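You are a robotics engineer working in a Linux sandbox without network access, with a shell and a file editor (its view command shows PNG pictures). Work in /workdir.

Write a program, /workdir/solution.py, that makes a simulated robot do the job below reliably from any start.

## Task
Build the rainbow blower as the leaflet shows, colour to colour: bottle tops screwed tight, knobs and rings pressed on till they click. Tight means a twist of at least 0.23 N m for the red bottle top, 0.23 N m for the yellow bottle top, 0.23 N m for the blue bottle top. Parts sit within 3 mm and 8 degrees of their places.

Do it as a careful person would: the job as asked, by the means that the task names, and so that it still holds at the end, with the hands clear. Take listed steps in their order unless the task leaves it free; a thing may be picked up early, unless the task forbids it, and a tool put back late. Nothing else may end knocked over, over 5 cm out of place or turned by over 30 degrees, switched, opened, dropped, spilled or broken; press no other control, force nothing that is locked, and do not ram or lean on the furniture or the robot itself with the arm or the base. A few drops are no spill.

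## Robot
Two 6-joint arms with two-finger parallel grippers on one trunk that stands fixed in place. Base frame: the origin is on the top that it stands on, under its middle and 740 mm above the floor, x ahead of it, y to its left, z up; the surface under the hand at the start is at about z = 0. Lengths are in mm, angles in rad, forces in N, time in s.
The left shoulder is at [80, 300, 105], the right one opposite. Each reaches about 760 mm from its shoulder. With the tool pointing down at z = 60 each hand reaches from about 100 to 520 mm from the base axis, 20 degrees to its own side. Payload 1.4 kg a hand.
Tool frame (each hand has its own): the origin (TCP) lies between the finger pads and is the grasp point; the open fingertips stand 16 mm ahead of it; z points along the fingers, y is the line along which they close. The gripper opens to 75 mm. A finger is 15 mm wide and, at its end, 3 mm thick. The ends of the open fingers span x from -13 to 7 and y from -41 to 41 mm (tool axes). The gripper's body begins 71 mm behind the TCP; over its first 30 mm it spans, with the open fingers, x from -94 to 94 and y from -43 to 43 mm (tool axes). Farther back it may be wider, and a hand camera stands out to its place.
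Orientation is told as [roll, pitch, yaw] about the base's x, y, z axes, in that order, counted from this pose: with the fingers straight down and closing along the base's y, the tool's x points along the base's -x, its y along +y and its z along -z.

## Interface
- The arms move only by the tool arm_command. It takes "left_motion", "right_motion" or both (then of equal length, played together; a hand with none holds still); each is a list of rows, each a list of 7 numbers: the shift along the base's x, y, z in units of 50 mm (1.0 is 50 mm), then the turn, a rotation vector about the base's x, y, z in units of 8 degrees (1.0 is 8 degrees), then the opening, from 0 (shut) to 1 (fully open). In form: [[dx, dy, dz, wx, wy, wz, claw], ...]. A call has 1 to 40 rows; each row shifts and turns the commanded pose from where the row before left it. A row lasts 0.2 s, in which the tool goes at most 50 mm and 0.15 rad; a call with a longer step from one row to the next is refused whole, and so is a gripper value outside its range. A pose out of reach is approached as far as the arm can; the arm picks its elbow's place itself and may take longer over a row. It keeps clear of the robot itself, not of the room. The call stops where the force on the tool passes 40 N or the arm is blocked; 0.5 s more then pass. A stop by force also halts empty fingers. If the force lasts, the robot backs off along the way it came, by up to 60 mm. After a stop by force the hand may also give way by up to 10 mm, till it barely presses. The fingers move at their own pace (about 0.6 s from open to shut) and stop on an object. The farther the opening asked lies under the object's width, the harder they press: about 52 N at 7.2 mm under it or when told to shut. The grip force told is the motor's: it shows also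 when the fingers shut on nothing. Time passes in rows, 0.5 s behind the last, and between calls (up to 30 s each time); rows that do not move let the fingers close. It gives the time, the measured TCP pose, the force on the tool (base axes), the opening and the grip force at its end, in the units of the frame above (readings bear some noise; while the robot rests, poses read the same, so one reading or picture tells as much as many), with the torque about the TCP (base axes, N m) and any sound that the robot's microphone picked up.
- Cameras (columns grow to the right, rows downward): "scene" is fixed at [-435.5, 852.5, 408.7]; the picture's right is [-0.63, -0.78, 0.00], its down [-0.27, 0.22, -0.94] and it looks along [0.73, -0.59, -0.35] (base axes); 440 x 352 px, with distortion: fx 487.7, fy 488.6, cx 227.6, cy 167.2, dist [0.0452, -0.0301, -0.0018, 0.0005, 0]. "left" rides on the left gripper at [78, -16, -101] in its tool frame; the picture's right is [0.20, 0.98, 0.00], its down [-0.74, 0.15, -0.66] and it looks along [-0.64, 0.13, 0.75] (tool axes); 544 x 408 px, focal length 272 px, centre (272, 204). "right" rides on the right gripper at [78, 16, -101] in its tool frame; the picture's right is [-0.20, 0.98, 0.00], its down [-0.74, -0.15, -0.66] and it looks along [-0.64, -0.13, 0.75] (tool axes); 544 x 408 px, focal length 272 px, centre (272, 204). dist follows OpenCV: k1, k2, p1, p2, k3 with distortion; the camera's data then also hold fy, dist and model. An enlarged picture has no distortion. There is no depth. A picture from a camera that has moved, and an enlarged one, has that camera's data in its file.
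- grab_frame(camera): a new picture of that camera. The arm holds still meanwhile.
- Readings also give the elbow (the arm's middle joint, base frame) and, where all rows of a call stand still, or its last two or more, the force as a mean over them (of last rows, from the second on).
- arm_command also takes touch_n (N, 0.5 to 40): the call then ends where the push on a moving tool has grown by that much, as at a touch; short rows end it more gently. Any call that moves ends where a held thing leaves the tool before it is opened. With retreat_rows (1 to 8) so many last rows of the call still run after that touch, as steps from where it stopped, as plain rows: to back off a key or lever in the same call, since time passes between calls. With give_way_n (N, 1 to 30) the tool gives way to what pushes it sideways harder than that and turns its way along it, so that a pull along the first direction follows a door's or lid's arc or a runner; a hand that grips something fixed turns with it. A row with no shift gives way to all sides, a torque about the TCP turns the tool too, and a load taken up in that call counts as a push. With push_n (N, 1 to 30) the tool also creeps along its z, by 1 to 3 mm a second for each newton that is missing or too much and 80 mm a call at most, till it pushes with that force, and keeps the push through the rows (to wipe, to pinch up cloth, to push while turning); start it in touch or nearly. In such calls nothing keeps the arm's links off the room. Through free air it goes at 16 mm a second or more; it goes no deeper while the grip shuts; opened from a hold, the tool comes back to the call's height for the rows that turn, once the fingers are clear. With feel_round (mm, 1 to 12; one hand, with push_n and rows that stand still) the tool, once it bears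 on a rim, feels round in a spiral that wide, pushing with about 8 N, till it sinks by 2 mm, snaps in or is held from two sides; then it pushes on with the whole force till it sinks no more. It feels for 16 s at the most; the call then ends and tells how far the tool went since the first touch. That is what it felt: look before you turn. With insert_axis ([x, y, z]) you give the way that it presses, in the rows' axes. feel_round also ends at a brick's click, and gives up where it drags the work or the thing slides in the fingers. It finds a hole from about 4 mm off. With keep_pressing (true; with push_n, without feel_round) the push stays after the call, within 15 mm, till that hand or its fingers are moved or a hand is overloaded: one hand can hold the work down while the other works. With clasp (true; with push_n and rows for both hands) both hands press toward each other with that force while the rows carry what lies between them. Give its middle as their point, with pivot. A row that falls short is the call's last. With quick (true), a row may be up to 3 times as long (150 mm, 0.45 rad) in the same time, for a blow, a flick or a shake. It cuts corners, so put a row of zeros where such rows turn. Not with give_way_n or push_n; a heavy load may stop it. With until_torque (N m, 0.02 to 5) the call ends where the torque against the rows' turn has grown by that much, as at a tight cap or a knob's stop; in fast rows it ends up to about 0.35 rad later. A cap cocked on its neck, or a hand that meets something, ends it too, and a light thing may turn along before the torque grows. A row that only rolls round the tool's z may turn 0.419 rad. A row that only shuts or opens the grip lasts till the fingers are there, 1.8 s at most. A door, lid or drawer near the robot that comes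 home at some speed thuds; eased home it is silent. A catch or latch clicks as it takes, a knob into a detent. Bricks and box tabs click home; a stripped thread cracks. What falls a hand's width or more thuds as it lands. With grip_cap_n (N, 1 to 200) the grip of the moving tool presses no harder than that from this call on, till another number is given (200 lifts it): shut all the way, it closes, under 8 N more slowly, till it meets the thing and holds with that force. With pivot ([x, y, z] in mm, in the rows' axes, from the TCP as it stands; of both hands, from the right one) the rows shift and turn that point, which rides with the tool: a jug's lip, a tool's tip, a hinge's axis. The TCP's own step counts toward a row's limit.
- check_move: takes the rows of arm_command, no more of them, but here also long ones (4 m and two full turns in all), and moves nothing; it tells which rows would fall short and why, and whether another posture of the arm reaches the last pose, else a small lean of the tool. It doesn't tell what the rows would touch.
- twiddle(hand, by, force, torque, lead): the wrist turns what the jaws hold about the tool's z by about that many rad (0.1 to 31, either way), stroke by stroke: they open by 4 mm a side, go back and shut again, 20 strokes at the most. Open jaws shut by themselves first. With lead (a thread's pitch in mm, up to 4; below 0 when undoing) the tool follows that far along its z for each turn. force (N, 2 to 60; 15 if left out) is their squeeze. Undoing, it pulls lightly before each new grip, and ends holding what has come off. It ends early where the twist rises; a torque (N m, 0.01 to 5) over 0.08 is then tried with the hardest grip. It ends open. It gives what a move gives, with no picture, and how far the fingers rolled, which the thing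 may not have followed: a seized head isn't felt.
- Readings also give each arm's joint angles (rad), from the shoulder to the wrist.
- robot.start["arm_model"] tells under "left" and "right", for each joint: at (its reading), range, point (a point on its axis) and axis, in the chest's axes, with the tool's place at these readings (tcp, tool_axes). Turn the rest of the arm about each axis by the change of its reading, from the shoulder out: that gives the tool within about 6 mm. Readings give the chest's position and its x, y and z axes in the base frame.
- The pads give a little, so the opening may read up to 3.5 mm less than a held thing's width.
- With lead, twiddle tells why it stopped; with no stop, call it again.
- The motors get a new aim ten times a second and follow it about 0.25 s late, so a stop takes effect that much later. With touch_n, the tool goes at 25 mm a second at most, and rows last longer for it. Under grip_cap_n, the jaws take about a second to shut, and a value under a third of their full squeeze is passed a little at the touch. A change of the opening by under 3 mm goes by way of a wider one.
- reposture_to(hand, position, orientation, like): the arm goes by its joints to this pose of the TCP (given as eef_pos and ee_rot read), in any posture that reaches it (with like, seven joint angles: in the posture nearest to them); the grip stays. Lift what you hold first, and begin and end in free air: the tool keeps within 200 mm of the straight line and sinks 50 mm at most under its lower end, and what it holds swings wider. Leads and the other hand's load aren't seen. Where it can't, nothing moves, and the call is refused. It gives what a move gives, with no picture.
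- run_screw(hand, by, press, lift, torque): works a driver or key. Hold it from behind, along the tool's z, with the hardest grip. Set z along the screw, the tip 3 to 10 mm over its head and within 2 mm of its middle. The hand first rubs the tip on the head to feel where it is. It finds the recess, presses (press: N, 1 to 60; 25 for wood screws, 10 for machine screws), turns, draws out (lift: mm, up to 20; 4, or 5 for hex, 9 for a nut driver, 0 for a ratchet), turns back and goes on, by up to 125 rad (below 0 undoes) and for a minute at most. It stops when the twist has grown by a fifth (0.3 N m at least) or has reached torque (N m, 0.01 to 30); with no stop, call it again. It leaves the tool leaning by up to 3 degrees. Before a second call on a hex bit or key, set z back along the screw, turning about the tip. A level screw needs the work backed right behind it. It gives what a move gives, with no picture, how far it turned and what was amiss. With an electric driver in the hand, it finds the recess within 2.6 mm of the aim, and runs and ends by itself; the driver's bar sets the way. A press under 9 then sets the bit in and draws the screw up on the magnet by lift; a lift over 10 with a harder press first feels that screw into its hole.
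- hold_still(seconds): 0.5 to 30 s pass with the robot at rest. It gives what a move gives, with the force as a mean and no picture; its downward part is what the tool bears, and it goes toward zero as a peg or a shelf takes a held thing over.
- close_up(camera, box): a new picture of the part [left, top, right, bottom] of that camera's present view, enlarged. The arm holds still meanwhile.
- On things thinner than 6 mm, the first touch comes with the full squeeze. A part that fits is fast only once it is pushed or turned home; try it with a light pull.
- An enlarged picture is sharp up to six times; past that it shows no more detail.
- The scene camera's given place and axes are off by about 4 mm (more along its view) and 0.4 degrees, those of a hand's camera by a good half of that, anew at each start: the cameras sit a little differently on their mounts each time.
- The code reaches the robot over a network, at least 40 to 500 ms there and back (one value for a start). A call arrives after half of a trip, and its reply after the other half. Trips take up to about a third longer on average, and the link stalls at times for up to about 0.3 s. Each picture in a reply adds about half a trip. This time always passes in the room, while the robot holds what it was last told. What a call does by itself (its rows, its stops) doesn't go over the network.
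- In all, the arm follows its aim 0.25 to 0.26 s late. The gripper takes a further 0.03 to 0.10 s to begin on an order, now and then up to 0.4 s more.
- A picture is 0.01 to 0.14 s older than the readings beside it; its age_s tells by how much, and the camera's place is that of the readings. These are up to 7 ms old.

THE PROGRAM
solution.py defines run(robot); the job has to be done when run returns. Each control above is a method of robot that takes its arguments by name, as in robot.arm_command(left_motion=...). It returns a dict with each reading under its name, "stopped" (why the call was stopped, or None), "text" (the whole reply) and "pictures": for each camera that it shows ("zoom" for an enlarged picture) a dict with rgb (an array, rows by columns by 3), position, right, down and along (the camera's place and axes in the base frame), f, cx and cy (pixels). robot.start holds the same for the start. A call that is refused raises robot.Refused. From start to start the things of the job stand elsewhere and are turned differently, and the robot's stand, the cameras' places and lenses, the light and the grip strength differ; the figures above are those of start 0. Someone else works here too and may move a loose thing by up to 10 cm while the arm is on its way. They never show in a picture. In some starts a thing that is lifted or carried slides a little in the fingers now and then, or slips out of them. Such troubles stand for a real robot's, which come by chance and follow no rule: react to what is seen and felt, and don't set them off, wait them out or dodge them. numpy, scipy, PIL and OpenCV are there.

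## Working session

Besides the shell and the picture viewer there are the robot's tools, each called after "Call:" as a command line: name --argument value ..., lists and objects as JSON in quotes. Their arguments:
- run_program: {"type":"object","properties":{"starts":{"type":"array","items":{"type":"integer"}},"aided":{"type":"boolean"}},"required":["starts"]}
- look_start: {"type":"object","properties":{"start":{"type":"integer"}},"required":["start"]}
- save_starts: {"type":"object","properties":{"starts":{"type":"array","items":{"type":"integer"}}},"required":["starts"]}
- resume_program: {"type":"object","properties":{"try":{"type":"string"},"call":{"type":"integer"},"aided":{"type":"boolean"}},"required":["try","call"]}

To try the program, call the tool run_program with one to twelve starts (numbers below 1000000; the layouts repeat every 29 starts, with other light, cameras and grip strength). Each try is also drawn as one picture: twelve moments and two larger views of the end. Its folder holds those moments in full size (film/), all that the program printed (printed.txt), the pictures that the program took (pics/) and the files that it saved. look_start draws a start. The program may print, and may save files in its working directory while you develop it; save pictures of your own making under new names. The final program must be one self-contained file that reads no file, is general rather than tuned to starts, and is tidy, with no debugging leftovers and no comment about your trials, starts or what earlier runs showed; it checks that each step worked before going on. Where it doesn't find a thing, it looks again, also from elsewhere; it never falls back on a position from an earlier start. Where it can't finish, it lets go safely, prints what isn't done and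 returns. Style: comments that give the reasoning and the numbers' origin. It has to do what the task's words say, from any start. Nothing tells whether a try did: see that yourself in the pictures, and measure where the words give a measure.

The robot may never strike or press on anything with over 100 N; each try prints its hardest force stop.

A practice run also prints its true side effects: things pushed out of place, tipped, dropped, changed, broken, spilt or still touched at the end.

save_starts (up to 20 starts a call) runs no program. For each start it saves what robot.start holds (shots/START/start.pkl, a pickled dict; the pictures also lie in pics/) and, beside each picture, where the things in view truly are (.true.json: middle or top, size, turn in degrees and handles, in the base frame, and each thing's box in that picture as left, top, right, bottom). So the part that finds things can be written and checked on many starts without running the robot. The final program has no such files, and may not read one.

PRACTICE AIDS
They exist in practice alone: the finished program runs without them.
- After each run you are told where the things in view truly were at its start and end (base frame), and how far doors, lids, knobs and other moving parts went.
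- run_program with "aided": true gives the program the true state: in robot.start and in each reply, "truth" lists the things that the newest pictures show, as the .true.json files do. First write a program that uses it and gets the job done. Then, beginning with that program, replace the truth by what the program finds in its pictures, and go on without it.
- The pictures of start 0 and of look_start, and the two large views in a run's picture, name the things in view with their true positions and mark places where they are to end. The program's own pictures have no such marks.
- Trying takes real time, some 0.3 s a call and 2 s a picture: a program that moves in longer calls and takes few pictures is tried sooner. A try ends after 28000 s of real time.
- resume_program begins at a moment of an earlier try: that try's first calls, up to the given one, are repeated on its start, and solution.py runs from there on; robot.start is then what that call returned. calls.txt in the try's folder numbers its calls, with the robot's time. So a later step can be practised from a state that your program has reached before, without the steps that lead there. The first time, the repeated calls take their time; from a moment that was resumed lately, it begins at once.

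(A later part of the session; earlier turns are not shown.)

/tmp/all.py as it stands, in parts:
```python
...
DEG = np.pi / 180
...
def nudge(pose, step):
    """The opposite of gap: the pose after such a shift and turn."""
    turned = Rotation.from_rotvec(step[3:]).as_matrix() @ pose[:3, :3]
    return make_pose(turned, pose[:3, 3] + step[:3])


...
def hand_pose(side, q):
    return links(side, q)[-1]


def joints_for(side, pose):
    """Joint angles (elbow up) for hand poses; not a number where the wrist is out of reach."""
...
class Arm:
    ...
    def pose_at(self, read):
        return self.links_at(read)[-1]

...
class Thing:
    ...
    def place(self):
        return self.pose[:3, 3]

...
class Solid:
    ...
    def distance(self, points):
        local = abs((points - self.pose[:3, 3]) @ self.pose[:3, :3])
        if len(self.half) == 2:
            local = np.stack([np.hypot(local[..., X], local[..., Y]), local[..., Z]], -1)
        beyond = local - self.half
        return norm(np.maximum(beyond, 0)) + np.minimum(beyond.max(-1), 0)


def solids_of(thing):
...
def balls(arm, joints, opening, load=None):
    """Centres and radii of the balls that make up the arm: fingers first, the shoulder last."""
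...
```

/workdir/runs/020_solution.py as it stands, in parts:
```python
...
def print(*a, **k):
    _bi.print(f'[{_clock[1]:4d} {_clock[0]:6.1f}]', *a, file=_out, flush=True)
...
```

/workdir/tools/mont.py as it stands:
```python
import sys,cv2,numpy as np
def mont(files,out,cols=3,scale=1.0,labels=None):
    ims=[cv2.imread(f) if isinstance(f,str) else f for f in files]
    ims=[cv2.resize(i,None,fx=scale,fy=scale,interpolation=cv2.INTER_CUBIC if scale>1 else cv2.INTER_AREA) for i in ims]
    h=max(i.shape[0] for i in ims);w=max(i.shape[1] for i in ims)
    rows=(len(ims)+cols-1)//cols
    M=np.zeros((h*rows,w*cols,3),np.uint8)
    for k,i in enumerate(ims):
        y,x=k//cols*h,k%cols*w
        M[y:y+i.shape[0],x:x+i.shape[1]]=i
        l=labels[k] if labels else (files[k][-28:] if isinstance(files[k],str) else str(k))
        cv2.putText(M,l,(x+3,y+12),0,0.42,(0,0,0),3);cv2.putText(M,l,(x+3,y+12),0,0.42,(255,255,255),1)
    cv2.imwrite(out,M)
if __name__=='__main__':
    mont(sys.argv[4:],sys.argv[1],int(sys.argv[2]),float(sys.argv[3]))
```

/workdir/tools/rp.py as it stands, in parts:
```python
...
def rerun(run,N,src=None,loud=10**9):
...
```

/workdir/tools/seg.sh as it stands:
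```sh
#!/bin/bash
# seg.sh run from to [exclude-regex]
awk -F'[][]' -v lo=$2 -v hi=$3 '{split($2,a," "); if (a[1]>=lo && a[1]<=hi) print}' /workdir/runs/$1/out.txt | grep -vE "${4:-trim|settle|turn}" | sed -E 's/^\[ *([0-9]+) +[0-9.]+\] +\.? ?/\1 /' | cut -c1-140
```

```bash
cd /workdir && sed -n 261,600p src/70_build.py; cat tools/devwrap.py
```

```text
            arm.glide(poses[np.cumprod(within).sum() - 1], speed=90, rest=0)

    def grip(self, part, move):
        """Closes the fingers on a part; False if it has been moved and needs a new plan."""
        world, arm, grip, planned = self.world, move.arm, GRIPS[part.kind], part.pose
        arm.claw = grip.opening / FULL_OPENING
        self.go(arm, backed_off(move.hand, HOVER))
        for lift, within in ((9, 3.), (0, 1.4)):
            view = world.look(arm)
            if part.seat is not None:
                self.box_in(view)
            elif lift:
                world.follow_moves(view)
            if norm(part.place - planned[:3, 3]) > 12:
                self.rise(arm, HOVER * (not lift))
                return False
            slid = part.at(part.pose)
            slide_onto(view, slid, view.near(part, world.things))
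            seen = world.sight(view, part, [slid.pose, part.pose], STANDING if is_upright(part) else TUMBLED)
            if seen is None:
                world.lose(part)
                raise Trouble(f'the {part} is not where it was')
            change = gap(planned, seen)
            if norm(change[:3]) > 15 or norm(change[3:]) > 10 * DEG:
                part.pose = seen
                self.rise(arm, HOVER * (not lift))
                return False
            arm.settle(backed_off(seen @ inverse(planned) @ move.hand, lift), PINCH, within, within)
        arm.grasp = inverse(arm.pose) @ seen
        arm.set_fingers(0, grip_cap_n=grip.squeeze)
        note('gripped', arm.opening, arm.grasp[:3, 3] - move.grasp[:3, 3])
        if abs(arm.opening - grip.width + 1) > 3.5:        # the pads give by about 1 mm
            width = arm.opening
            arm.set_fingers(grip.opening)
            world.lose(part)
            raise Trouble(f'the fingers closed to {width:.0f} mm, not on the {part}')
        arm.held = part
        arm.grasp = shift(y=-arm.grasp[Y, 3]) @ arm.grasp        # the pads have centred it
        return True

    def carry(self, arm, goal, joining):
        """Brings the held part to hover over the goal."""
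        part, seat = arm.held, SEATS[arm.held.kind]
        hands, cost = self.puts(arm, part, arm.grasp, goal, joining)
        if not np.isfinite(cost.min()):
            raise Trouble(f'the {arm.side} arm can not bring the {part} there')
        self.go(arm, shift(z=seat.clear - seat.rest + 18 if joining else 25) @ hands[cost.argmin()])

    def lower(self, arm, seat, push):
        """Lowers the held part till it snaps or the hand feels that force; gives its height."""
        for _ in range(20):
            height = (inverse(seat) @ arm.pose @ arm.grasp)[Z, 3]
            note('lower', (inverse(seat) @ arm.pose @ arm.grasp)[:3, 3], arm.force, arm.heard)
            if 'snap' in arm.heard or arm.force[Z] > push or height < -6:
                break
            arm.glide(shift(z=-4) @ arm.pose, speed=15, rest=2)
        return height

    def let_go(self, arm):
        """Takes the push off, opens the fingers and lifts them clear."""
        part = arm.held
        if arm.force[Z] > 4:
            arm.press(3 - arm.force[Z])
        part.pose, arm.held = arm.pose @ arm.grasp, None
        arm.set_fingers(GRIPS[part.kind].release)
        self.rise(arm, HOVER)

    def set_down(self, arm, rest):
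        """Puts the held part on the table in that pose."""
        part = arm.held
        self.carry(arm, rest, False)
        view = self.world.look(arm)
        self.check_grasp(arm, view)
        self.world.follow_moves(view)
        aim = stood_at(arm.pose @ arm.grasp, shift(z=6) @ rest) @ inverse(arm.grasp)
        if self.planner.room(arm, arm.joints_at(aim)[None], arm.opening, loaded=True)[0] < -3:
            raise Trouble(f'there is no room for the {part} there')
        arm.settle(aim, arm.grasp[:3, 3], 4, 3)
        arm.heard = ''
        self.lower(arm, shift(*rest[:3, 3]), max(arm.force[Z], 0) + 3)
        self.let_go(arm)
        part.pose = come_to_rest(part, shift(*(part.place - rest[:3, 3])[:2]) @ rest)

    def free_hands(self):
        """After a trouble: finds out what the hands still hold, puts that down and lifts them."""
        for arm in self.world.arms:
            part = arm.held
            if part:
                arm.set_fingers(0)
                part.pose = arm.pose @ arm.grasp
                if arm.opening < GRIPS[part.kind].width - 6:
                    note('dropped', str(part), part.place, arm.opening)
                    arm.held = None
                    self.world.lose(part)
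                elif part.seat is not None:
                    self.let_go(arm)
                else:
                    self.rise(arm, 30 * (part.lowest < 130))
                    self.put_aside(arm)
            if arm.claw == 0:
                arm.set_fingers(GRIPS[part.kind].release if part else FULL_OPENING)
            if self.planner.room(arm, arm.read[None], arm.opening)[0] < 10:
                self.rise(arm, HOVER)

    def put_aside(self, arm):
        """Sets the held part down nearby: upright if the arm can, else as it is held."""
        part = arm.held
        for rest in ways_to_rest(part, self.planner.spots(part, part.place, 8), True):
            if self.puts(arm, part, arm.grasp, rest, False)[1].min() < 12:
                return self.set_down(arm, rest)
        raise Trouble(f'there is nowhere to put the {part}')

    # ----- Joining -----

    def line_up(self, arm, colour, height, within):
        """Measures part and seat in one picture, and brings the part that high over the seat.

        Gives the seat's pose, or None if either has moved so far that a new stance is needed."""
        part, view = arm.held, self.world.look(arm)
        if not self.check_grasp(arm, view):
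            raise Trouble(f'the {part} has slid far in the fingers')
        seat = self.box_in(view) @ seat_for(part.kind, colour, 0)
        off = inverse(seat) @ arm.pose @ arm.grasp
        note('off', off[:3, 3], tilt(off) / DEG)
        aim = stood_at(arm.pose @ arm.grasp, seat @ shift(z=height)) @ inverse(arm.grasp)
        down = arm.joints_at(shift(z=SEATS[part.kind].rest - height) @ aim)[None]
        if (norm(off[:2, 3]) > 20 or tilt(off) > 8 * DEG or joint_room(down)[0] < 0.01
                or self.planner.room(arm, down, arm.opening)[0] < -4):
            return None
        arm.settle(aim, arm.grasp[:3, 3], within, 2.5)
        return seat

    def join(self, arm, colour):
        """Puts the held part into its seat."""
        part, levels = arm.held, SEATS[arm.held.kind]
        inside, arm.heard = (levels.rim + levels.rest) / 2, ''
        for _ in range(4):
            self.carry(arm, self.world.box.pose @ seat_for(part.kind, colour, levels.rest), True)
            seat = self.line_up(arm, colour, levels.clear + 6, 1.5)
            seat = seat if seat is None else self.line_up(arm, colour, levels.rim + 3, 0.7)
            if seat is not None:
                height = self.lower(arm, seat, np.clip(arm.force[Z], 0, 2) + min(levels.push, 6.))
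                if height > inside and 'snap' not in arm.heard:
                    # It stands on the rim, a millimetre or two off.
                    arm.play([], rest=2, push_n=8, feel_round=3, insert_axis=[0, 0, -1])
                    height = (inverse(seat) @ arm.pose @ arm.grasp)[Z, 3]
                    note('felt', (inverse(seat) @ arm.pose @ arm.grasp)[:3, 3], arm.force, arm.heard, arm.reply['stopped'], arm.reply['text'][-300:])
                if height < inside or 'snap' in arm.heard:
                    part.seat = seat_for(part.kind, colour, levels.rest)
                    if part.kind == 'bottle':
                        self.turned[colour] = 0.
                    return
            self.rise(arm, BOX_TOP + levels.clear + 18 - (arm.pose @ arm.grasp)[Z, 3])
        raise Trouble(f'the {part} does not go into its seat')

    def drive_home(self, arm):
        """Presses or screws on the held part in its seat, lets go, and checks it."""
        part, levels = arm.held, SEATS[arm.held.kind]
        if part.kind == 'bottle':
            home = self.screw(arm)
        else:
            self.lower(arm, self.world.box.pose @ part.seat, levels.push)
            # A catch takes at about 5 N, so one that bears the full push in silence has taken before.
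            home = part.kind not in CLICKING or 'snap' in arm.heard or arm.force[Z] > levels.push
        self.let_go(arm)
        self.world.move_box(self.world.box.pose)
        if home:
            self.confirm(arm, part)

    def confirm(self, arm, part):
        """Looks whether a part that has been let go sits in its place."""
        view = self.world.look(arm)
        part.seat[Z, 3] = BOX_TOP + SEATS[part.kind].home
        seat = self.box_in(view) @ part.seat
        seen = self.world.sight(view, part, [seat @ shift(z=height) for height in (0, 5, 10)], SEATED)
        if seen is None:
            self.world.lose(part)
            raise Trouble(f'the {part} is not seen in its place')
        off = inverse(seat) @ seen
        note('confirm', off[:3, 3], tilt(off) / DEG)
        if norm(off[:3, 3]) > 2.5 or tilt(off) > 6 * DEG:       # the task's limits, less the fit's doubt
            part.seat, part.pose = None, seen
            raise Trouble(f'the {part} sits {norm(off[:3, 3]):.0f} mm and {tilt(off) / DEG:.0f} degrees off')
        part.fast = True

    def screw(self, arm):
        """One clockwise stroke on the held bottle top, as far as the wrist gets; True if it is tight."""
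        part, turned, tight = arm.held, self.turned, False
        colour = part.colour
        # Well past the thread's end without a twist, the box may be turning along: press harder,
        # and look again after a short stroke.
        push = SCREW_PUSH + 8 * (turned[colour] > THREAD + 30 * DEG)
        end = max(THREAD + 35 * DEG, turned[colour] + 20 * DEG)
        arm.press(np.clip(push - arm.force[Z], 0, push))
        for _ in range(40):
            # Once seated, the twist grows by up to 0.15 N m a degree.
            near_end = turned[colour] > THREAD - 55 * DEG
            step = np.interp(arm.torque[Z], [0.15, 0.22, 0.35], [6, 3, 1.5]) * DEG if near_end else 30 * DEG
            # The hand can't know the thread's axis exactly, so it gives way to side loads (the arm
            # has about 3 N/mm and 60 N m/rad there), and keeps up its push.
            ease = np.r_[0.25 * arm.force[:2], np.clip(0.7 * (arm.force[Z] - push), -3, 3),
                         0.012 * arm.torque[:2], 0]
            poses = [nudge(arm.pose @ arm.grasp @ about(Z, -step * share) @ inverse(arm.grasp), ease * share)
                     for share in np.linspace(0, 1, 4 if near_end else 6)[1:]]
            path = arm.joints_at(np.array(poses))
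            free = joint_room(path) > 0.04
            free[free] = self.planner.room(arm, path[free], FULL_OPENING, (part,)) > 2 if free.any() else []
            path = path[np.cumprod(free) > 0]
            if not len(path) or turned[colour] > end:
                break
            before = arm.pose
            arm.follow(path, rest=3 if near_end else 2, until_torque=0.4)
            turned[colour] -= gap(before, arm.pose)[5]
            note('turn', round(turned[colour] / DEG), (arm.pose @ arm.grasp)[:3, 3] - self.world.box.pose[:3] @ part.seat[:, 3], arm.force, arm.torque, arm.reply['stopped'] or '')
            tight = arm.torque[Z] > TIGHT or bool(arm.reply['stopped'])
            if tight or not free.all():
                break
        levels = SEATS['bottle']
        part.seat[Z, 3] = BOX_TOP + max(levels.home, levels.rest - PITCH * turned[colour] / (2 * np.pi))
        if tight and turned[colour] < THREAD - 120 * DEG:
            raise Trouble(f'the {part} binds after {turned[colour] / DEG:.0f} degrees')
        return tight

    def regrip(self, part):
        """The best way to take a part in its seat: for a bottle top, that with the longest stroke."""
        moves = []
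        for arm in self.world.arms:
            away = norm(arm.pose[:3, 3] - part.place) > 200
            for lean in LEANS[3:-1]:
                grasp = grasp_for(part.kind, lean)
                hands, cost = self.puts(arm, part, grasp, part.pose, True)
                moves.append(Move(cost.min() + 6 * (lean - 15 * DEG) ** 2 + 0.7 * away, arm, grasp,
                                  hands[cost.argmin()]))
        move = cheapest(moves)
        if not np.isfinite(move.cost):
            raise Trouble(f'neither arm can get at the {part}')
        note('regrip', move.cost, move.arm.side, round(tilt(move.grasp) / DEG))
        return move

    # ----- The job -----

    def seated(self, kind, colour):
        """The part that is in that place, fast or not, or None."""
        levels, place = SEATS[kind], seat_for(kind, colour, 0)
        for part in self.world.parts:
            if part.kind == kind and part.colour in (colour, WHITE):
                off = inverse(place) @ (inverse(self.world.box.pose) @ part.pose if part.seat is None else part.seat)
                if norm(off[:2, 3]) < 5 and off[Z, 3] < (levels.rim + levels.rest) / 2 and tilt(off) < 8 * DEG:
                    part.seat = place @ shift(z=max(off[Z, 3], levels.home))
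                    return part
        return None

    def is_done(self, kind, colour):
        part = self.seated(kind, colour)
        return part is not None and part.fast

    def advance(self, kind, colour):
        """One more move towards having that part fast in that colour's place."""
        part = self.seated(kind, colour)
        part, move = (part, self.regrip(part)) if part else self.choose(kind, colour)
        if not self.grip(part, move):
            return
        move.arm.heard = ''
        if part.seat is None:
            self.rise(move.arm, 25)
            if move.relay is not None:
                return self.set_down(move.arm, move.relay)
            self.join(move.arm, colour)
        self.drive_home(move.arm)

    def fit(self, kind, colour):
        """Works at one part till it is fast, or four things have gone wrong."""
        note('STEP', kind, COLOUR_NAMES[colour])
        self.planner.shunned, troubles = [], 0
        for _ in range(16):                # a bottle top takes up to eight strokes
            if self.is_done(kind, colour) or troubles == 4:
                break
            try:
                if troubles:
                    self.free_hands()
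                self.search()
                self.advance(kind, colour)
            except Trouble as trouble:
                print(f'TROUBLE {COLOUR_NAMES[colour]} {kind}: {trouble}')
                self.planner.shunned += self.planner.latest
                troubles += 1

    def withdraw(self):
        """Leaves both hands empty and clear of everything."""
        for _ in range(3):
            try:
                self.free_hands()
                for arm in self.world.arms:
                    self.park(arm)
                return
            except Trouble as trouble:
                print(f'TROUBLE Withdrawing: {trouble}')
        for arm in self.world.arms:
            if arm.held:                   # no planned way is left: straight down, by feel
                arm.heard = ''
                self.lower(arm, np.eye(4), max(arm.force[Z], 0) + 4)
                self.let_go(arm)

    def build(self):
        """Goes through the leaflet's steps; a step that can't be finished is the last."""
        self.survey()
        for kind in KINDS:
            for colour in 2 * COLOURS:     # what fails gets a second turn, when there is more room
                if not self.is_done(kind, colour):
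                    self.fit(kind, colour)
                    if not self.is_done(kind, colour):
                        self.withdraw()
            if not all(self.is_done(kind, colour) for colour in COLOURS):
                break
        self.withdraw()


def run(robot):
    builder = Builder(robot)
    try:
        builder.build()
    except Trouble as trouble:
        print(f'TROUBLE Stopped: {trouble}')
    undone = [f'{COLOUR_NAMES[colour]} {kind}' for kind in KINDS for colour in COLOURS
              if not builder.is_done(kind, colour)]
    print('Not done: ' + ', '.join(undone) if undone else 'The blower is built.')


# ---- development only: log every call, and the program's prints, to files ----
import json as _json, time as _time, builtins as _bi, traceback as _tb
_log = None
_clock = [0., 0]
def print(*a, **k):
    _bi.print(f'[{_clock[1]:4d} {_clock[0]:6.1f}]', *a, file=_out, flush=True)
def _brief(): _bi.print(' | '.join(l[14:].strip().replace('TROUBLE ', '')[:70] for l in open('out.txt') if 'TROUBLE' in l or 'Not done' in l or 'is built' in l)[:300])
def note(*a):
    print('  .', *[np.round(x, 2).tolist() if isinstance(x, np.ndarray) else round(x, 2) if isinstance(x, float) else x for x in a])
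class _Proxy:
    def __init__(s, r):
        s._r = r; s.start = r.start; s.Refused = r.Refused; s.truth = {}
        s._f = open('log.jsonl', 'w'); s.t0 = _time.time()
    def __getattr__(s, name):
        def call(**k):
            if _clock[1] > 1300 or _time.time() - s.t0 > 3300: raise RuntimeError('dev budget')
            t = _time.time(); r = getattr(s._r, name)(**k); _clock[1] += 1
            _clock[0] = r.get('time_s', _clock[0])
            d = {a: b for a, b in r.items() if a not in ('pictures',)}
            d['pics'] = {c: {a: b for a, b in p.items() if a != 'rgb'} for c, p in (r.get('pictures') or {}).items()}
            for c, p in (r.get('pictures') or {}).items():
                cv2.imwrite(f'p{_clock[1]:04d}.png', np.ascontiguousarray(p['rgb'][..., ::-1]))
            d.update(call=name, n=_clock[1], real=_time.time() - t, args=k)
            s._f.write(_json.dumps(d, default=lambda o: o.tolist()) + '\n'); s._f.flush()
            if 'truth' in r: s.truth = r['truth']
            return r
        return call
_run = run
def run(robot):
    global _out
    _out = open('out.txt', 'w')
    import pickle
    pickle.dump(robot.start, open('start.pkl', 'wb'))
    t = _time.time(); c = _time.process_time()
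    try:
        _run(_Proxy(robot))
    except Exception:
        print(_tb.format_exc()); _bi.print(_tb.format_exc()[-250:])
    _brief()
    _bi.print('real %.0f cpu %.0f sim %.0f calls %d' % (_time.time() - t, _time.process_time() - c, *_clock))
```

```bash
cd /workdir && cat > tools/hist.py <<'EOF'
"""hist.py run name-substring: prints the calls at which a thing's true pose changed"""
import json,sys,pickle,numpy as np
run,key=sys.argv[1],sys.argv[2]
L=[json.loads(l) for l in open(f'/workdir/runs/{run}/log.jsonl')]
last={}
lo=int(sys.argv[3]) if len(sys.argv)>3 else 0; hi=int(sys.argv[4]) if len(sys.argv)>4 else 10**9
for r in L:
    for t in r.get('truth') or []:
        if key in t['name']:
            d={k:v for k,v in t.items() if k not in('box','name','size','handles') and 'box' not in k}
            s=json.dumps(d)
            c=np.array(t.get('middle',t.get('top',t.get('centre',[0,0,0]))),float)
            if t['name'] not in last or np.abs(last[t['name']]-c).max()>1.5:
                if lo<=r['n']<=hi: print(r['n'],r['call'],t['name'],s[:200])
                last[t['name']]=c
EOF
python3 - <<'EOF'
import json
L=[json.loads(l) for l in open('/workdir/runs/020_start0/log.jsonl')]
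for r in L:
    if r.get('truth'):
        print(r['n'],r['call'],json.dumps(r['truth'])[:1500]);break
EOF
ls runs/020_start0 | grep -v '^p0' ; tools/seg.sh 020_start0 335 365
```

```text
1 arm_command [{"name": "air box", "centre": [309.0, 223.0, 23.0], "size": [290.0, 120.0, 46.0], "yaw": -94.0, "tilt": 0, "foot_top_z": [0.0, 46.0]}, {"name": "check valve", "centre": [152.0, 439.0, 14.0], "size": [27.0, 27.0, 28.0], "yaw": -10.0, "tilt": 0, "foot_top_z": [0.0, 28.0]}, {"name": "red terry pad", "centre": [261.0, -152.0, 7.0], "size": [52.0, 52.0, 13.0], "yaw": 54.0, "tilt": 0, "foot_top_z": [0.0, 13.0]}, {"name": "check valve", "centre": [135.0, 576.0, 14.0], "size": [27.0, 27.0, 28.0], "yaw": 124.0, "tilt": 0, "foot_top_z": [0.0, 28.0]}, {"name": "yellow terry pad", "centre": [421.0, -127.0, 7.0], "size": [52.0, 52.0, 13.0], "yaw": -45.0, "tilt": 0, "foot_top_z": [0.0, 13.0]}, {"name": "check valve", "centre": [343.0, 529.0, 14.0], "size": [27.0, 27.0, 28.0], "yaw": 175.0, "tilt": 0, "foot_top_z": [0.0, 28.0]}, {"name": "blue terry pad", "centre": [540.0, 328.0, 7.0], "size": [52.0, 52.0, 13.0], "yaw": 107.0, "tilt": 0, "foot_top_z": [0.0, 13.0]}, {"name": "red tap knob", "centre": [189.0, -19.0, 10.0], "size": [24.0, 24.0, 20.0], "yaw": -176.0, "tilt": 0, "foot_top_z": [0.0, 20.0]}, {"name": "red bottle top", "centre": [174.0, 278.0, 42.0], "size": [53.0, 53.0, 84.0], "yaw": -159.0, "tilt": 0, "foot_top_z": [0.0, 84.0]}, {"name": "red clamp ring", "centre": [335.0, 436.0, 11.0], "size": [60.0, 60.0, 21.0], "yaw": -141.0, "tilt": 0, "foot_top_z": [0.0, 21.0]}, {"name": "yellow tap knob", "centre": [317.0, -59.0, 10.0], "size": [24.0, 24.0, 20.0], "yaw": -84.0, "tilt": 0, 
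calls.txt
film
film.png
log.jsonl
out.txt
pics
printed.txt
solution.py
start.pkl
341 box 0.63 134 [-0.62, -2.04, 1.46, 0.29, -0.15, -0.5]
342 sight red bottle top 1.0 133 [-0.08, -0.29, 0.01, -0.92, -0.02, -0.0]
342 confirm [0.12, 0.02, -1.94] 1.22
342 STEP bottle yellow
342 choose 5.3 left 0 [123.59, 29.61, 0.8] None
345 sight yellow bottle top 0.04 6 [4.16, -6.66, -0.69, -0.14, 0.08, -0.0]
345 sight yellow bottle top 1.0 166 [0.43, -2.06, -1.76, 0.58, 0.69, 0.0]
348 sight yellow bottle top 0.07 12 [40.24, -34.71, 0.27, -0.04, 0.09, 0.0]
348 sight yellow bottle top 0.0 0 [0.0, 0.0, 0.0, 0.0, 0.0, 0.0]
348 TROUBLE yellow bottle: the yellow bottle top is not where it was
348 peek left 108.83 [-1.05, -0.24, 1.86, 1.17, -0.0, -0.61]
350 box 0.95 70 [0.69, -0.02, 0.92, 0.19, -0.06, 0.5]
351 anyhow yellow bottle top [(1.95, 80, 13), (1.93, 80, 13), (1.93, 80, 13), (1.9, 80, 13), (1.88, 100, 35)] [[0.87, 0.45, 0.18], [121.31, 
351 choose 12.0 left 62 [121.31, 24.25, 13.07] [[0.0, 0.0, 1.0], [360.0, 8.0, 0.0]]
354 sight yellow bottle top 1.0 313 [2.19, 1.78, 0.45, 0.28, -0.76, 0.58]
357 sight yellow bottle top 0.91 118 [2.66, 1.64, 1.63, 0.26, -0.69, 0.49]
359 gripped 51.5 [0.35, 0.34, -0.95]
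363 sight yellow bottle top 0.89 229 [-3.42, -0.65, -1.38, -2.9, -0.44, 0.04]
364 lower [1.26, 2.2, 4.82] [-0.3, 1.0, 0.9] 
365 lower [2.04, 1.19, 2.68] [-0.2, -0.1, 1.1] 
```

```bash
cd /workdir && for a in "020_start0 yellow.bottle" "020_start4 blue.bottle" "020_start6 yellow.bottle"; do set -- $a; echo == $1; python3 tools/hist.py $1 "$(echo $2 | tr . ' ')" | cut -c1-170; done; python3 - <<'EOF'
import json,numpy as np
for run,lo,hi in (('020_start0',342,349),):
  for l in open(f'/workdir/runs/{run}/log.jsonl'):
    r=json.loads(l)
    if lo<=r['n']<=hi: print(r['n'],r['call'],r.get('time_s'),r.get('left_eef_pos'),r.get('left_ee_rot'),r.get('left_opening'),r.get('left_force'),r.get('heard'),len(r['args'].get('left_motion',[])))
EOF
python3 tools/mont.py view/a.png 2 1 runs/020_start0/p0344.png runs/020_start0/p0347.png 2>&1 | tail -1; ls runs/020_start0/p034*
```

```text
== 020_start0
1 arm_command yellow bottle top {"centre": [124.0, 31.0, 42.0], "yaw": 133.0, "tilt": 0, "foot_top_z": [0.0, 84.0]}
349 arm_command yellow bottle top {"centre": [157.0, 48.0, 24.0], "yaw": 121.0, "tilt": 79, "foot_top_z": [-16.0, 63.0]}
360 arm_command yellow bottle top {"centre": [156.0, 49.0, 48.0], "yaw": 123.0, "tilt": 77, "foot_top_z": [8.0, 89.0]}
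361 arm_command yellow bottle top {"centre": [352.0, 8.0, 66.0], "yaw": 75.0, "tilt": 3, "foot_top_z": [22.0, 109.0]}
364 arm_command yellow bottle top {"centre": [358.0, 14.0, 45.0], "yaw": 75.0, "tilt": 0, "foot_top_z": [3.0, 88.0]}
365 arm_command yellow bottle top {"centre": [359.0, 13.0, 43.0], "yaw": 75.0, "tilt": 0, "foot_top_z": [1.0, 85.0]}
366 arm_command yellow bottle top {"centre": [361.0, 11.0, 42.0], "yaw": 75.0, "tilt": 0, "foot_top_z": [0.0, 84.0]}
367 arm_command yellow bottle top {"centre": [362.0, 9.0, 42.0], "yaw": 75.0, "tilt": 1, "foot_top_z": [0.0, 85.0]}
368 arm_command yellow bottle top {"centre": [364.0, 8.0, 42.0], "yaw": 75.0, "tilt": 2, "foot_top_z": [-1.0, 85.0]}
369 arm_command yellow bottle top {"centre": [365.0, 6.0, 42.0], "yaw": 75.0, "tilt": 2, "foot_top_z": [-1.0, 86.0]}
371 arm_command yellow bottle top {"centre": [367.0, 6.0, 42.0], "yaw": 76.0, "tilt": 2, "foot_top_z": [-1.0, 85.0]}
372 arm_command yellow bottle top {"centre": [369.0, 4.0, 42.0], "yaw": 76.0, "tilt": 0, "foot_top_z": [0.0, 84.0]}
385 arm_command yellow bottle top {"centre": [369.0, 6.0, 43.0], "yaw": 77.0, "tilt": 0, "foot_top_z": [1.0, 85.0]}
386 arm_command yellow bottle top {"centre": [371.0, 4.0, 73.0], "yaw": 77.0, "tilt": 1, "foot_top_z": [30.0, 115.0]}
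387 arm_command yellow bottle top {"centre": [335.0, 227.0, 118.0], "yaw": -145.0, "tilt": 0, "foot_top_z": [76.0, 160.0]}
390 arm_command yellow bottle top {"centre": [333.0, 233.0, 110.0], "yaw": -145.0, "tilt": 1, "foot_top_z": [67.0, 152.0]}
393 arm_command yellow bottle top {"centre": [332.0, 231.0, 93.0], "yaw": -145.0, "tilt": 1, "foot_top_z": [50.0, 136.0]}
395 arm_command yellow bottle top {"centre": [332.0, 231.0, 89.0], "yaw": -145.0, "tilt": 1, "foot_top_z": [46.0, 132.0]}
396 arm_command yellow bottle top {"centre": [332.0, 231.0, 86.0], "yaw": -145.0, "tilt": 1, "foot_top_z": [43.0, 128.0]}
397 arm_command yellow bottle top {"centre": [332.0, 231.0, 83.0], "yaw": -145.0, "tilt": 0, "foot_top_z": [41.0, 125.0]}
406 arm_command yellow bottle top {"centre": [332.0, 231.0, 81.0], "yaw": 6.0, "tilt": 0, "foot_top_z": [39.0, 123.0]}
428 arm_command yellow bottle top {"centre": [333.0, 231.0, 79.0], "yaw": 144.0, "tilt": 0, "foot_top_z": [37.0, 121.0]}
450 arm_command yellow bottle top {"centre": [332.0, 231.0, 77.0], "yaw": -91.0, "tilt": 0, "foot_top_z": [35.0, 119.0]}
== 020_start4
1 arm_command blue bottle top {"centre": [495.0, 36.0, 42.0], "yaw": -75.0, "tilt": 0, "foot_top_z": [0.0, 84.0]}
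462 arm_command blue bottle top {"centre": [541.0, -8.0, 24.0], "yaw": -116.0, "tilt": 78, "foot_top_z": [-19.0, 66.0]}
463 grab_frame blue bottle top {"centre": [536.0, -16.0, 24.0], "yaw": -116.0, "tilt": 79, "foot_top_z": [-11.0, 58.0]}
464 close_up blue bottle top {"centre": [527.0, -39.0, 24.0], "yaw": -123.0, "tilt": 79, "foot_top_z": [-20.0, 67.0]}
465 arm_command blue bottle top {"centre": [524.0, -69.0, 24.0], "yaw": 102.0, "tilt": 79, "foot_top_z": [-21.0, 68.0]}
478 arm_command blue bottle top {"centre": [527.0, -69.0, 56.0], "yaw": 101.0, "tilt": 78, "foot_top_z": [11.0, 101.0]}
479 arm_command blue bottle top {"centre": [189.0, -2.0, 48.0], "yaw": 141.0, "tilt": 86, "foot_top_z": [9.0, 88.0]}
482 arm_command blue bottle top {"centre": [186.0, -1.0, 32.0], "yaw": 139.0, "tilt": 87, "foot_top_z": [-6.0, 71.0]}
483 arm_command blue bottle top {"centre": [185.0, -3.0, 29.0], "yaw": 139.0, "tilt": 88, "foot_top_z": [-9.0, 67.0]}
484 arm_command blue bottle top {"centre": [185.0, -2.0, 27.0], "yaw": 139.0, "tilt": 88, "foot_top_z": [-11.0, 64.0]}
486 arm_command blue bottle top {"centre": [194.0, -2.0, 24.0], "yaw": 148.0, "tilt": 79, "foot_top_z": [-21.0, 68.0]}
501 arm_command blue bottle top {"centre": [194.0, -1.0, 47.0], "yaw": 150.0, "tilt": 78, "foot_top_z": [1.0, 92.0]}
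502 arm_command blue bottle top {"centre": [160.0, 32.0, 104.0], "yaw": -76.0, "tilt": 179, "foot_top_z": [62.0, 147.0]}
505 arm_command blue bottle top {"centre": [161.0, 35.0, 88.0], "yaw": -76.0, "tilt": 179, "foot_top_z": [46.0, 130.0]}
506 arm_command blue bottle top {"centre": [162.0, 34.0, 84.0], "yaw": -76.0, "tilt": 179, "foot_top_z": [42.0, 127.0]}
507 arm_command blue bottle top {"centre": [162.0, 34.0, 80.0], "yaw": -76.0, "tilt": 179, "foot_top_z": [38.0, 123.0]}
508 arm_command blue bottle top {"centre": [162.0, 34.0, 76.0], "yaw": -76.0, "tilt": 179, "foot_top_z": [34.0, 119.0]}
509 arm_command blue bottle top {"centre": [162.0, 34.0, 42.0], "yaw": -76.0, "tilt": 180, "foot_top_z": [0.0, 84.0]}
== 020_start6
1 arm_command yellow bottle top {"centre": [314.0, -287.0, 42.0], "yaw": -155.0, "tilt": 0, "foot_top_z": [0.0, 84.0]}
126 arm_command yellow bottle top {"centre": [317.0, -222.0, 24.0], "yaw": -177.0, "tilt": 79, "foot_top_z": [-19.0, 66.0]}
391 arm_command yellow bottle top {"centre": [318.0, -221.0, 47.0], "yaw": -179.0, "tilt": 78, "foot_top_z": [4.0, 91.0]}
392 arm_command yellow bottle top {"centre": [183.0, 23.0, 106.0], "yaw": 168.0, "tilt": 178, "foot_top_z": [63.0, 150.0]}
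395 arm_command yellow bottle top {"centre": [180.0, 23.0, 87.0], "yaw": 168.0, "tilt": 179, "foot_top_z": [45.0, 130.0]}
396 arm_command yellow bottle top {"centre": [180.0, 23.0, 84.0], "yaw": 168.0, "tilt": 179, "foot_top_z": [41.0, 126.0]}
397 arm_command yellow bottle top {"centre": [180.0, 23.0, 79.0], "yaw": 168.0, "tilt": 179, "foot_top_z": [36.0, 121.0]}
398 arm_command yellow bottle top {"centre": [180.0, 23.0, 76.0], "yaw": 168.0, "tilt": 179, "foot_top_z": [34.0, 119.0]}
399 arm_command yellow bottle top {"centre": [163.0, -75.0, 24.0], "yaw": 170.0, "tilt": 79, "foot_top_z": [-12.0, 59.0]}
419 arm_command yellow bottle top {"centre": [165.0, -75.0, 49.0], "yaw": 172.0, "tilt": 79, "foot_top_z": [11.0, 87.0]}
420 arm_command yellow bottle top {"centre": [277.0, -135.0, 108.0], "yaw": 8.0, "tilt": 179, "foot_top_z": [66.0, 150.0]}
423 arm_command yellow bottle top {"centre": [280.0, -131.0, 89.0], "yaw": 7.0, "tilt": 168, "foot_top_z": [42.0, 137.0]}
424 arm_command yellow bottle top {"centre": [280.0, -131.0, 87.0], "yaw": 7.0, "tilt": 168, "foot_top_z": [40.0, 134.0]}
425 arm_command yellow bottle top {"centre": [281.0, -130.0, 83.0], "yaw": 7.0, "tilt": 168, "foot_top_z": [36.0, 131.0]}
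426 arm_command yellow bottle top {"centre": [281.0, -130.0, 79.0], "yaw": 7.0, "tilt": 168, "foot_top_z": [32.0, 126.0]}
427 arm_command yellow bottle top {"centre": [282.0, -130.0, 75.0], "yaw": 7.0, "tilt": 168, "foot_top_z": [28.0, 123.0]}
428 arm_command yellow bottle top {"centre": [282.0, -142.0, 42.0], "yaw": 43.0, "tilt": 180, "foot_top_z": [0.0, 84.0]}
342 close_up None None None None None None 0
343 arm_command 478.5 [116.1, 19.3, 110.3] [-0.063, -0.04, -1.051] 73.3 [-0.8, 0.0, 0.1] None 24
344 grab_frame None None None None None None 0
345 close_up None None None None None None 0
346 arm_command 480.5 [112.7, 19.3, 84.2] [-0.067, -0.016, -1.054] 73.3 [0.5, 0.4, 1.0] None 4
347 grab_frame None None None None None None 0
348 close_up None None None None None None 0
349 arm_command 483.2 [207.9, 92.3, 169.3] [0.201, -0.281, -1.693] 73.3 [0.8, 0.3, 0.5] None 7
runs/020_start0/p0341.png
runs/020_start0/p0342.png
runs/020_start0/p0344.png
runs/020_start0/p0345.png
runs/020_start0/p0347.png
runs/020_start0/p0348.png
```

```bash
cd /workdir && cat tools/mont.py; python3 tools/mont.py view/a.png 2 1 runs/020_start0/p0344.png runs/020_start0/p0345.png runs/020_start0/p0347.png runs/020_start0/p0348.png; python3 - <<'EOF'
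import json,numpy as np
for run,lo,hi,key in (('020_start0',342,349,'yellow bottle'),('020_start4',455,466,'blue bottle'),('020_start6',118,128,'yellow bottle')):
  print(run)
  for l in open(f'/workdir/runs/{run}/log.jsonl'):
    r=json.loads(l)
    if lo<=r['n']<=hi:
      t=[ (t['centre'],t['tilt']) for t in r.get('truth') or [] if key in t['name']]
      s='left' if 'left_motion' in r['args'] else 'right'
      print(r['n'],r['call'],r.get('time_s'),s,r.get(s+'_eef_pos'),r.get(s+'_ee_rot'),r.get(s+'_opening'),r.get(s+'_force'),r.get('heard'),len(r['args'].get(s+'_motion',[])),t)
EOF
```

```text
import sys,cv2,numpy as np
def mont(files,out,cols=3,scale=1.0,labels=None):
    ims=[cv2.imread(f) if isinstance(f,str) else f for f in files]
    ims=[cv2.resize(i,None,fx=scale,fy=scale,interpolation=cv2.INTER_CUBIC if scale>1 else cv2.INTER_AREA) for i in ims]
    h=max(i.shape[0] for i in ims);w=max(i.shape[1] for i in ims)
    rows=(len(ims)+cols-1)//cols
    M=np.zeros((h*rows,w*cols,3),np.uint8)
    for k,i in enumerate(ims):
        y,x=k//cols*h,k%cols*w
        M[y:y+i.shape[0],x:x+i.shape[1]]=i
        l=labels[k] if labels else (files[k][-28:] if isinstance(files[k],str) else str(k))
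        cv2.putText(M,l,(x+3,y+12),0,0.42,(0,0,0),3);cv2.putText(M,l,(x+3,y+12),0,0.42,(255,255,255),1)
    cv2.imwrite(out,M)
if __name__=='__main__':
    mont(sys.argv[4:],sys.argv[1],int(sys.argv[2]),float(sys.argv[3]))
020_start0
342 close_up None right None None None None None 0 [([124.0, 31.0, 42.0], 0)]
343 arm_command 478.5 left [116.1, 19.3, 110.3] [-0.063, -0.04, -1.051] 73.3 [-0.8, 0.0, 0.1] None 24 [([124.0, 31.0, 42.0], 0)]
344 grab_frame None right None None None None None 0 [([124.0, 31.0, 42.0], 0)]
345 close_up None right None None None None None 0 [([124.0, 31.0, 42.0], 0)]
346 arm_command 480.5 left [112.7, 19.3, 84.2] [-0.067, -0.016, -1.054] 73.3 [0.5, 0.4, 1.0] None 4 [([124.0, 31.0, 42.0], 0)]
347 grab_frame None right None None None None None 0 [([124.0, 31.0, 42.0], 0)]
348 close_up None right None None None None None 0 [([124.0, 31.0, 42.0], 0)]
349 arm_command 483.2 left [207.9, 92.3, 169.3] [0.201, -0.281, -1.693] 73.3 [0.8, 0.3, 0.5] None 7 [([157.0, 48.0, 24.0], 79)]
020_start4
455 arm_command 653.6 right [328.5, -61.3, 105.8] [0.008, -0.181, 0.833] 51.3 [-1.5, 0.4, 13.2] None 6 [([495.0, 36.0, 42.0], 0)]
456 arm_command 655.8 right [328.6, -61.3, 105.8] [0.009, -0.182, 0.82] 51.3 [0.6, -0.7, 14.9] None 6 [([495.0, 36.0, 42.0], 0)]
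457 arm_command 657.7 right [328.6, -61.4, 106.3] [0.01, -0.169, 0.81] 51.1 [-3.9, -2.5, 5.4] None 6 [([495.0, 36.0, 42.0], 0)]
458 arm_command 659.0 right [325.6, -61.7, 93.2] [0.019, -0.129, 0.775] 73.5 [0.2, 1.7, 2.0] None 2 [([495.0, 36.0, 42.0], 0)]
459 arm_command 660.0 right [323.8, -65.0, 123.5] [0.019, -0.11, 0.77] 73.5 [-2.7, -3.4, -1.7] None 2 [([495.0, 36.0, 42.0], 0)]
460 grab_frame None right None None None None None 0 [([495.0, 36.0, 42.0], 0)]
461 close_up None right None None None None None 0 [([495.0, 36.0, 42.0], 0)]
462 arm_command 664.3 right [486.8, 34.2, 115.9] [0.0, -0.546, 0.759] 73.5 [-4.2, -3.4, -2.2] None 12 [([541.0, -8.0, 24.0], 78)]
463 grab_frame None right None None None None None 0 [([536.0, -16.0, 24.0], 79)]
464 close_up None right None None None None None 0 [([527.0, -39.0, 24.0], 79)]
465 arm_command 666.9 right [388.0, -28.5, 161.3] [0.0, -0.333, 0.702] 73.5 [-1.4, -1.3, -1.7] None 5 [([524.0, -69.0, 24.0], 79)]
466 grab_frame None right None None None None None 0 [([524.0, -69.0, 24.0], 79)]
020_start6
118 arm_command 153.3 left [283.7, 199.1, 53.8] [-0.028, -0.136, -0.238] 22.8 [-0.8, -0.6, 1.8] None 4 [([314.0, -287.0, 42.0], 0)]
119 arm_command 154.6 left [283.7, 199.3, 52.7] [-0.026, -0.136, -0.237] 22.8 [1.0, 0.1, 4.5] snap 4 [([314.0, -287.0, 42.0], 0)]
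120 arm_command 156.0 left [283.6, 199.2, 52.7] [-0.026, -0.136, -0.237] 22.8 [-0.3, 0.9, 4.6] None 4 [([314.0, -287.0, 42.0], 0)]
121 arm_command 157.6 left [283.8, 199.5, 53.0] [-0.028, -0.136, -0.237] 34.0 [-0.2, 0.3, 0.3] None 2 [([314.0, -287.0, 42.0], 0)]
122 arm_command 158.6 left [285.6, 198.9, 85.0] [-0.028, -0.147, -0.236] 34.0 [-1.8, -0.3, -2.2] None 2 [([314.0, -287.0, 42.0], 0)]
123 grab_frame None right None None None None None 0 [([314.0, -287.0, 42.0], 0)]
124 close_up None right None None None None None 0 [([314.0, -287.0, 42.0], 0)]
125 arm_command 160.6 left [233.5, 296.9, 160.9] [0.0, 0.014, 0.007] 34.0 [-0.3, -0.3, -1.1] None 5 [([314.0, -287.0, 42.0], 0)]
126 arm_command 162.8 right [472.7, -183.6, 56.6] [-0.025, -0.211, 0.285] 42.1 [-3.8, -0.6, -0.9] None 8 [([317.0, -222.0, 24.0], 79)]
127 grab_frame None right None None None None None 0 [([317.0, -222.0, 24.0], 79)]
128 close_up None right None None None None None 0 [([317.0, -222.0, 24.0], 79)]
```

View /workdir/view/a.png

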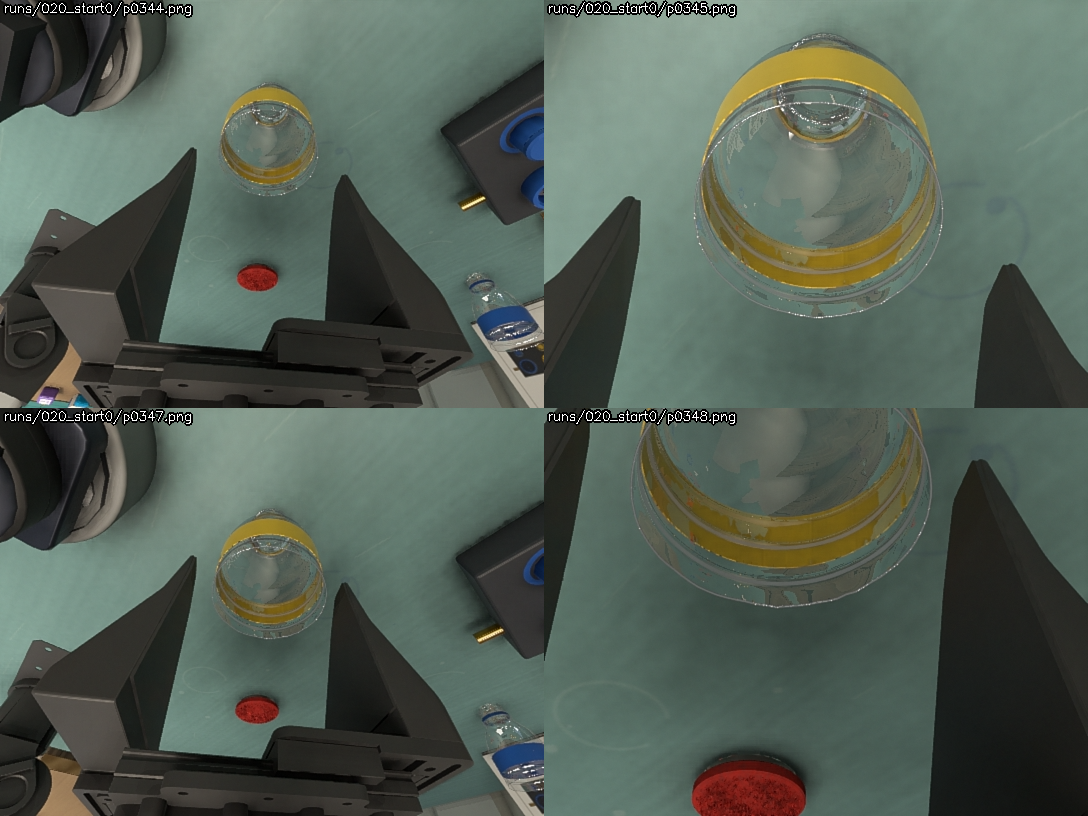

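```bash
cd /workdir && cat > /tmp/d1.py <<'EOF'
exec(open('/workdir/tools/rp.py').read())
import sys
run,N,key=sys.argv[1],int(sys.argv[2]),sys.argv[3]
B=rerun(run,N-1)
r=B.R.L[N-1]; side='left' if 'left_motion' in r['args'] else 'right'
arm=[a for a in B.world.arms if a.side==side][0]
print([ (str(p),p.place.round()) for p in B.world.parts if p.kind=='bottle'])
part=[p for p in B.world.parts if str(p)==key][0]
pose=hand_pose(side,arm.command)
print('read',arm.pose[:3,3],'cmd',arm.pose_at(arm.command)[:3,3], 'opening',arm.opening)
for row in r['args'][side+'_motion']:
    pose=nudge(pose,np.array(row[:6])*np.repeat([50,8*DEG],3))
    q=joints_for(side,pose)
    c,rad=balls(arm,q[None],max(arm.opening,row[6]*75))
    d=np.min([s.distance(c[0])-rad for s in solids_of(part)],0)
    print(arm.pose_at(q)[:3,3],q,round(d.min(),1),d.argmin(),c[0,d.argmin()],row[6])
print(r['text'][:600])
EOF
python3 /tmp/d1.py 020_start4 462 "blue bottle top"; python3 /tmp/d1.py 020_start6 126 "yellow bottle top"
```

```text
[('blue bottle top', array([495.,  36.,   0.])), ('yellow bottle top', array([333., -66.,  35.])), ('red bottle top', array([341.,  29.,  35.]))]
read [326.87 -70.02 121.19] cmd [328.03 -68.68 122.72] opening 73.5
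[334.02 -66.17 139.25] [ 0.71  0.35  1.33  1.28  0.02 -0.04] 143.9 39 [406.27 -68.9  191.14] 0.9733333333333334
[339.68 -64.16 156.61] [ 0.69  0.31  1.31  1.26  0.02 -0.12] 160.2 33 [384.49 -84.87 176.35] 0.9733333333333334
[344.95 -62.69 174.8 ] [ 0.68  0.27  1.3   1.24  0.01 -0.2 ] 165.3 5 [337.17 -22.43 174.73] 0.9733333333333334
[349.75 -61.84 193.82] [ 0.66  0.23  1.28  1.22  0.01 -0.29] 169.1 2 [341.32 -22.71 185.68] 0.9733333333333334
[353.99 -61.65 213.69] [ 0.65  0.19  1.27  1.2  -0.   -0.37] 177.2 2 [349.47 -21.47 207.92] 0.9733333333333334
[353.99 -61.65 213.69] [ 0.65  0.19  1.27  1.2  -0.   -0.37] 177.2 2 [349.47 -21.47 207.92] 0.9733333333333334
[383.79 -40.97 199.76] [ 0.65  0.31  1.17  1.16  0.01 -0.28] 144.7 2 [375.86  -1.44 193.25] 0.9733333333333334
[412.79 -20.98 182.07] [ 0.65  0.44  1.08  1.12  0.03 -0.19] 110.0 24 [438.66 -48.9  167.26] 0.9733333333333334
[440.61  -1.92 160.81] [ 0.65  0.56  0.98  1.08  0.04 -0.09] 73.7 24 [469.33 -27.62 147.29] 0.9733333333333334
[466.87  15.95 136.28] [ 0.65  0.68  0.89  1.04  0.05 -0.  ] 39.7 22 [492.71 -11.61 120.27] 0.9733333333333334
[491.24  32.44 108.77] [0.66 0.8  0.79 0.99 0.07 0.09] 13.3 22 [519.97   7.05  94.15] 0.9733333333333334
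[491.24  32.44 108.77] [0.66 0.8  0.79 0.99 0.07 0.09] 13.3 22 [519.97   7.05  94.15] 0.9733333333333334
time_s: 664.3
left_eef_pos: [235.9, 297.7, 163.5]
left_ee_rot: [-0.002, 0.0, -0.002]
left_force: [-0.2, -0.6, 0.5]
left_torque: [0.0, -0.01, 0.02]
left_opening: 20.7
left_gripper_force: 0.0
left_joint angles: [0.01, -0.188, 0.0, 1.841, 1.487, 1.569, 0.009]
left_elbow: [32.5, 298.1, 365.4]
right_eef_pos: [486.8, 34.2, 115.9]
right_ee_rot: [0.0, -0.546, 0.759]
right_force: [-4.2, -3.4, -2.2]
right_torque: [-0.02, 0.03, -0.05]
right_opening: 73.5
right_gripper_force: 0.0
right_joint angles: [0.654, 0.798, 0.0, 0.794, 1.005, 1.517, -0.089]
right_elbow: [224.4, -173.4, 287.9]
right joints allow a t
TROUBLE red knob: the red knob sits 7 mm and 3 degrees off
[('blue bottle top', array([492., 237.,  -0.])), ('red bottle top', array([134., -69.,  -0.])), ('yellow bottle top', array([ 314., -288.,    0.]))]
read [ 239.02 -300.85  164.88] cmd [ 236.38 -299.78  164.08] opening 74.8
[ 275.12 -291.04  158.66] [ 0.04 -0.07  1.76  1.42 -0.   -0.  ] 63.6 24 [ 279.93 -329.56  144.11] 0.56
[ 313.38 -279.09  149.86] [ 0.08  0.05  1.68  1.36 -0.01 -0.  ] 48.4 22 [ 312.24 -317.87  134.72] 0.56
[ 350.54 -264.    137.7 ] [ 0.12  0.16  1.59  1.29 -0.01 -0.  ] 38.5 22 [ 351.41 -302.8   122.6 ] 0.56
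[ 385.99 -245.95  122.21] [ 0.17  0.28  1.51  1.23 -0.02 -0.  ] 51.4 22 [ 388.88 -284.68  107.17] 0.56
[ 419.15 -225.17  103.52] [ 0.21  0.39  1.43  1.17 -0.02 -0.  ] 82.7 28 [ 421.77 -265.78  106.37] 0.56
[ 449.5  -201.99   81.76] [ 0.25  0.51  1.35  1.1  -0.02 -0.01] 79.0 57 [ 341.92 -208.97  167.7 ] 0.56
[ 476.54 -176.77   57.13] [ 0.29  0.62  1.26  1.04 -0.03 -0.01] 80.3 57 [ 366.75 -188.4   139.71] 0.56
[ 476.54 -176.77   57.13] [ 0.29  0.62  1.26  1.04 -0.03 -0.01] 80.3 57 [ 366.75 -188.4   139.71] 0.56
time_s: 162.8
left_eef_pos: [233.5, 297.0, 161.0]
left_ee_rot: [0.0, 0.014, 0.007]
left_force: [0.2, -0.6, -1.5]
left_torque: [-0.01, -0.02, 0.01]
left_opening: 34.0
left_gripper_force: 0.0
left_joint angles: [0.012, -0.185, 0.0, 1.854, 1.487, 1.571, 0.019]
left_elbow: [29.1, 299.6, 364.1]
right_eef_pos: [472.7, -183.6, 56.6]
right_ee_rot: [-0.025, -0.211, 0.285]
right_force: [-3.8, -0.6, -0.9]
right_torque: [0.02, 0.04, 0.02]
right_opening: 42.1
right_gripper_force: 0.0
right_joint angles: [0.284, 0.604, 0.0, 1.292, 1.035, 1.595, 0.0]
right_elbow: [221.7, -252.2, 322.1]
right joints allow a t
```

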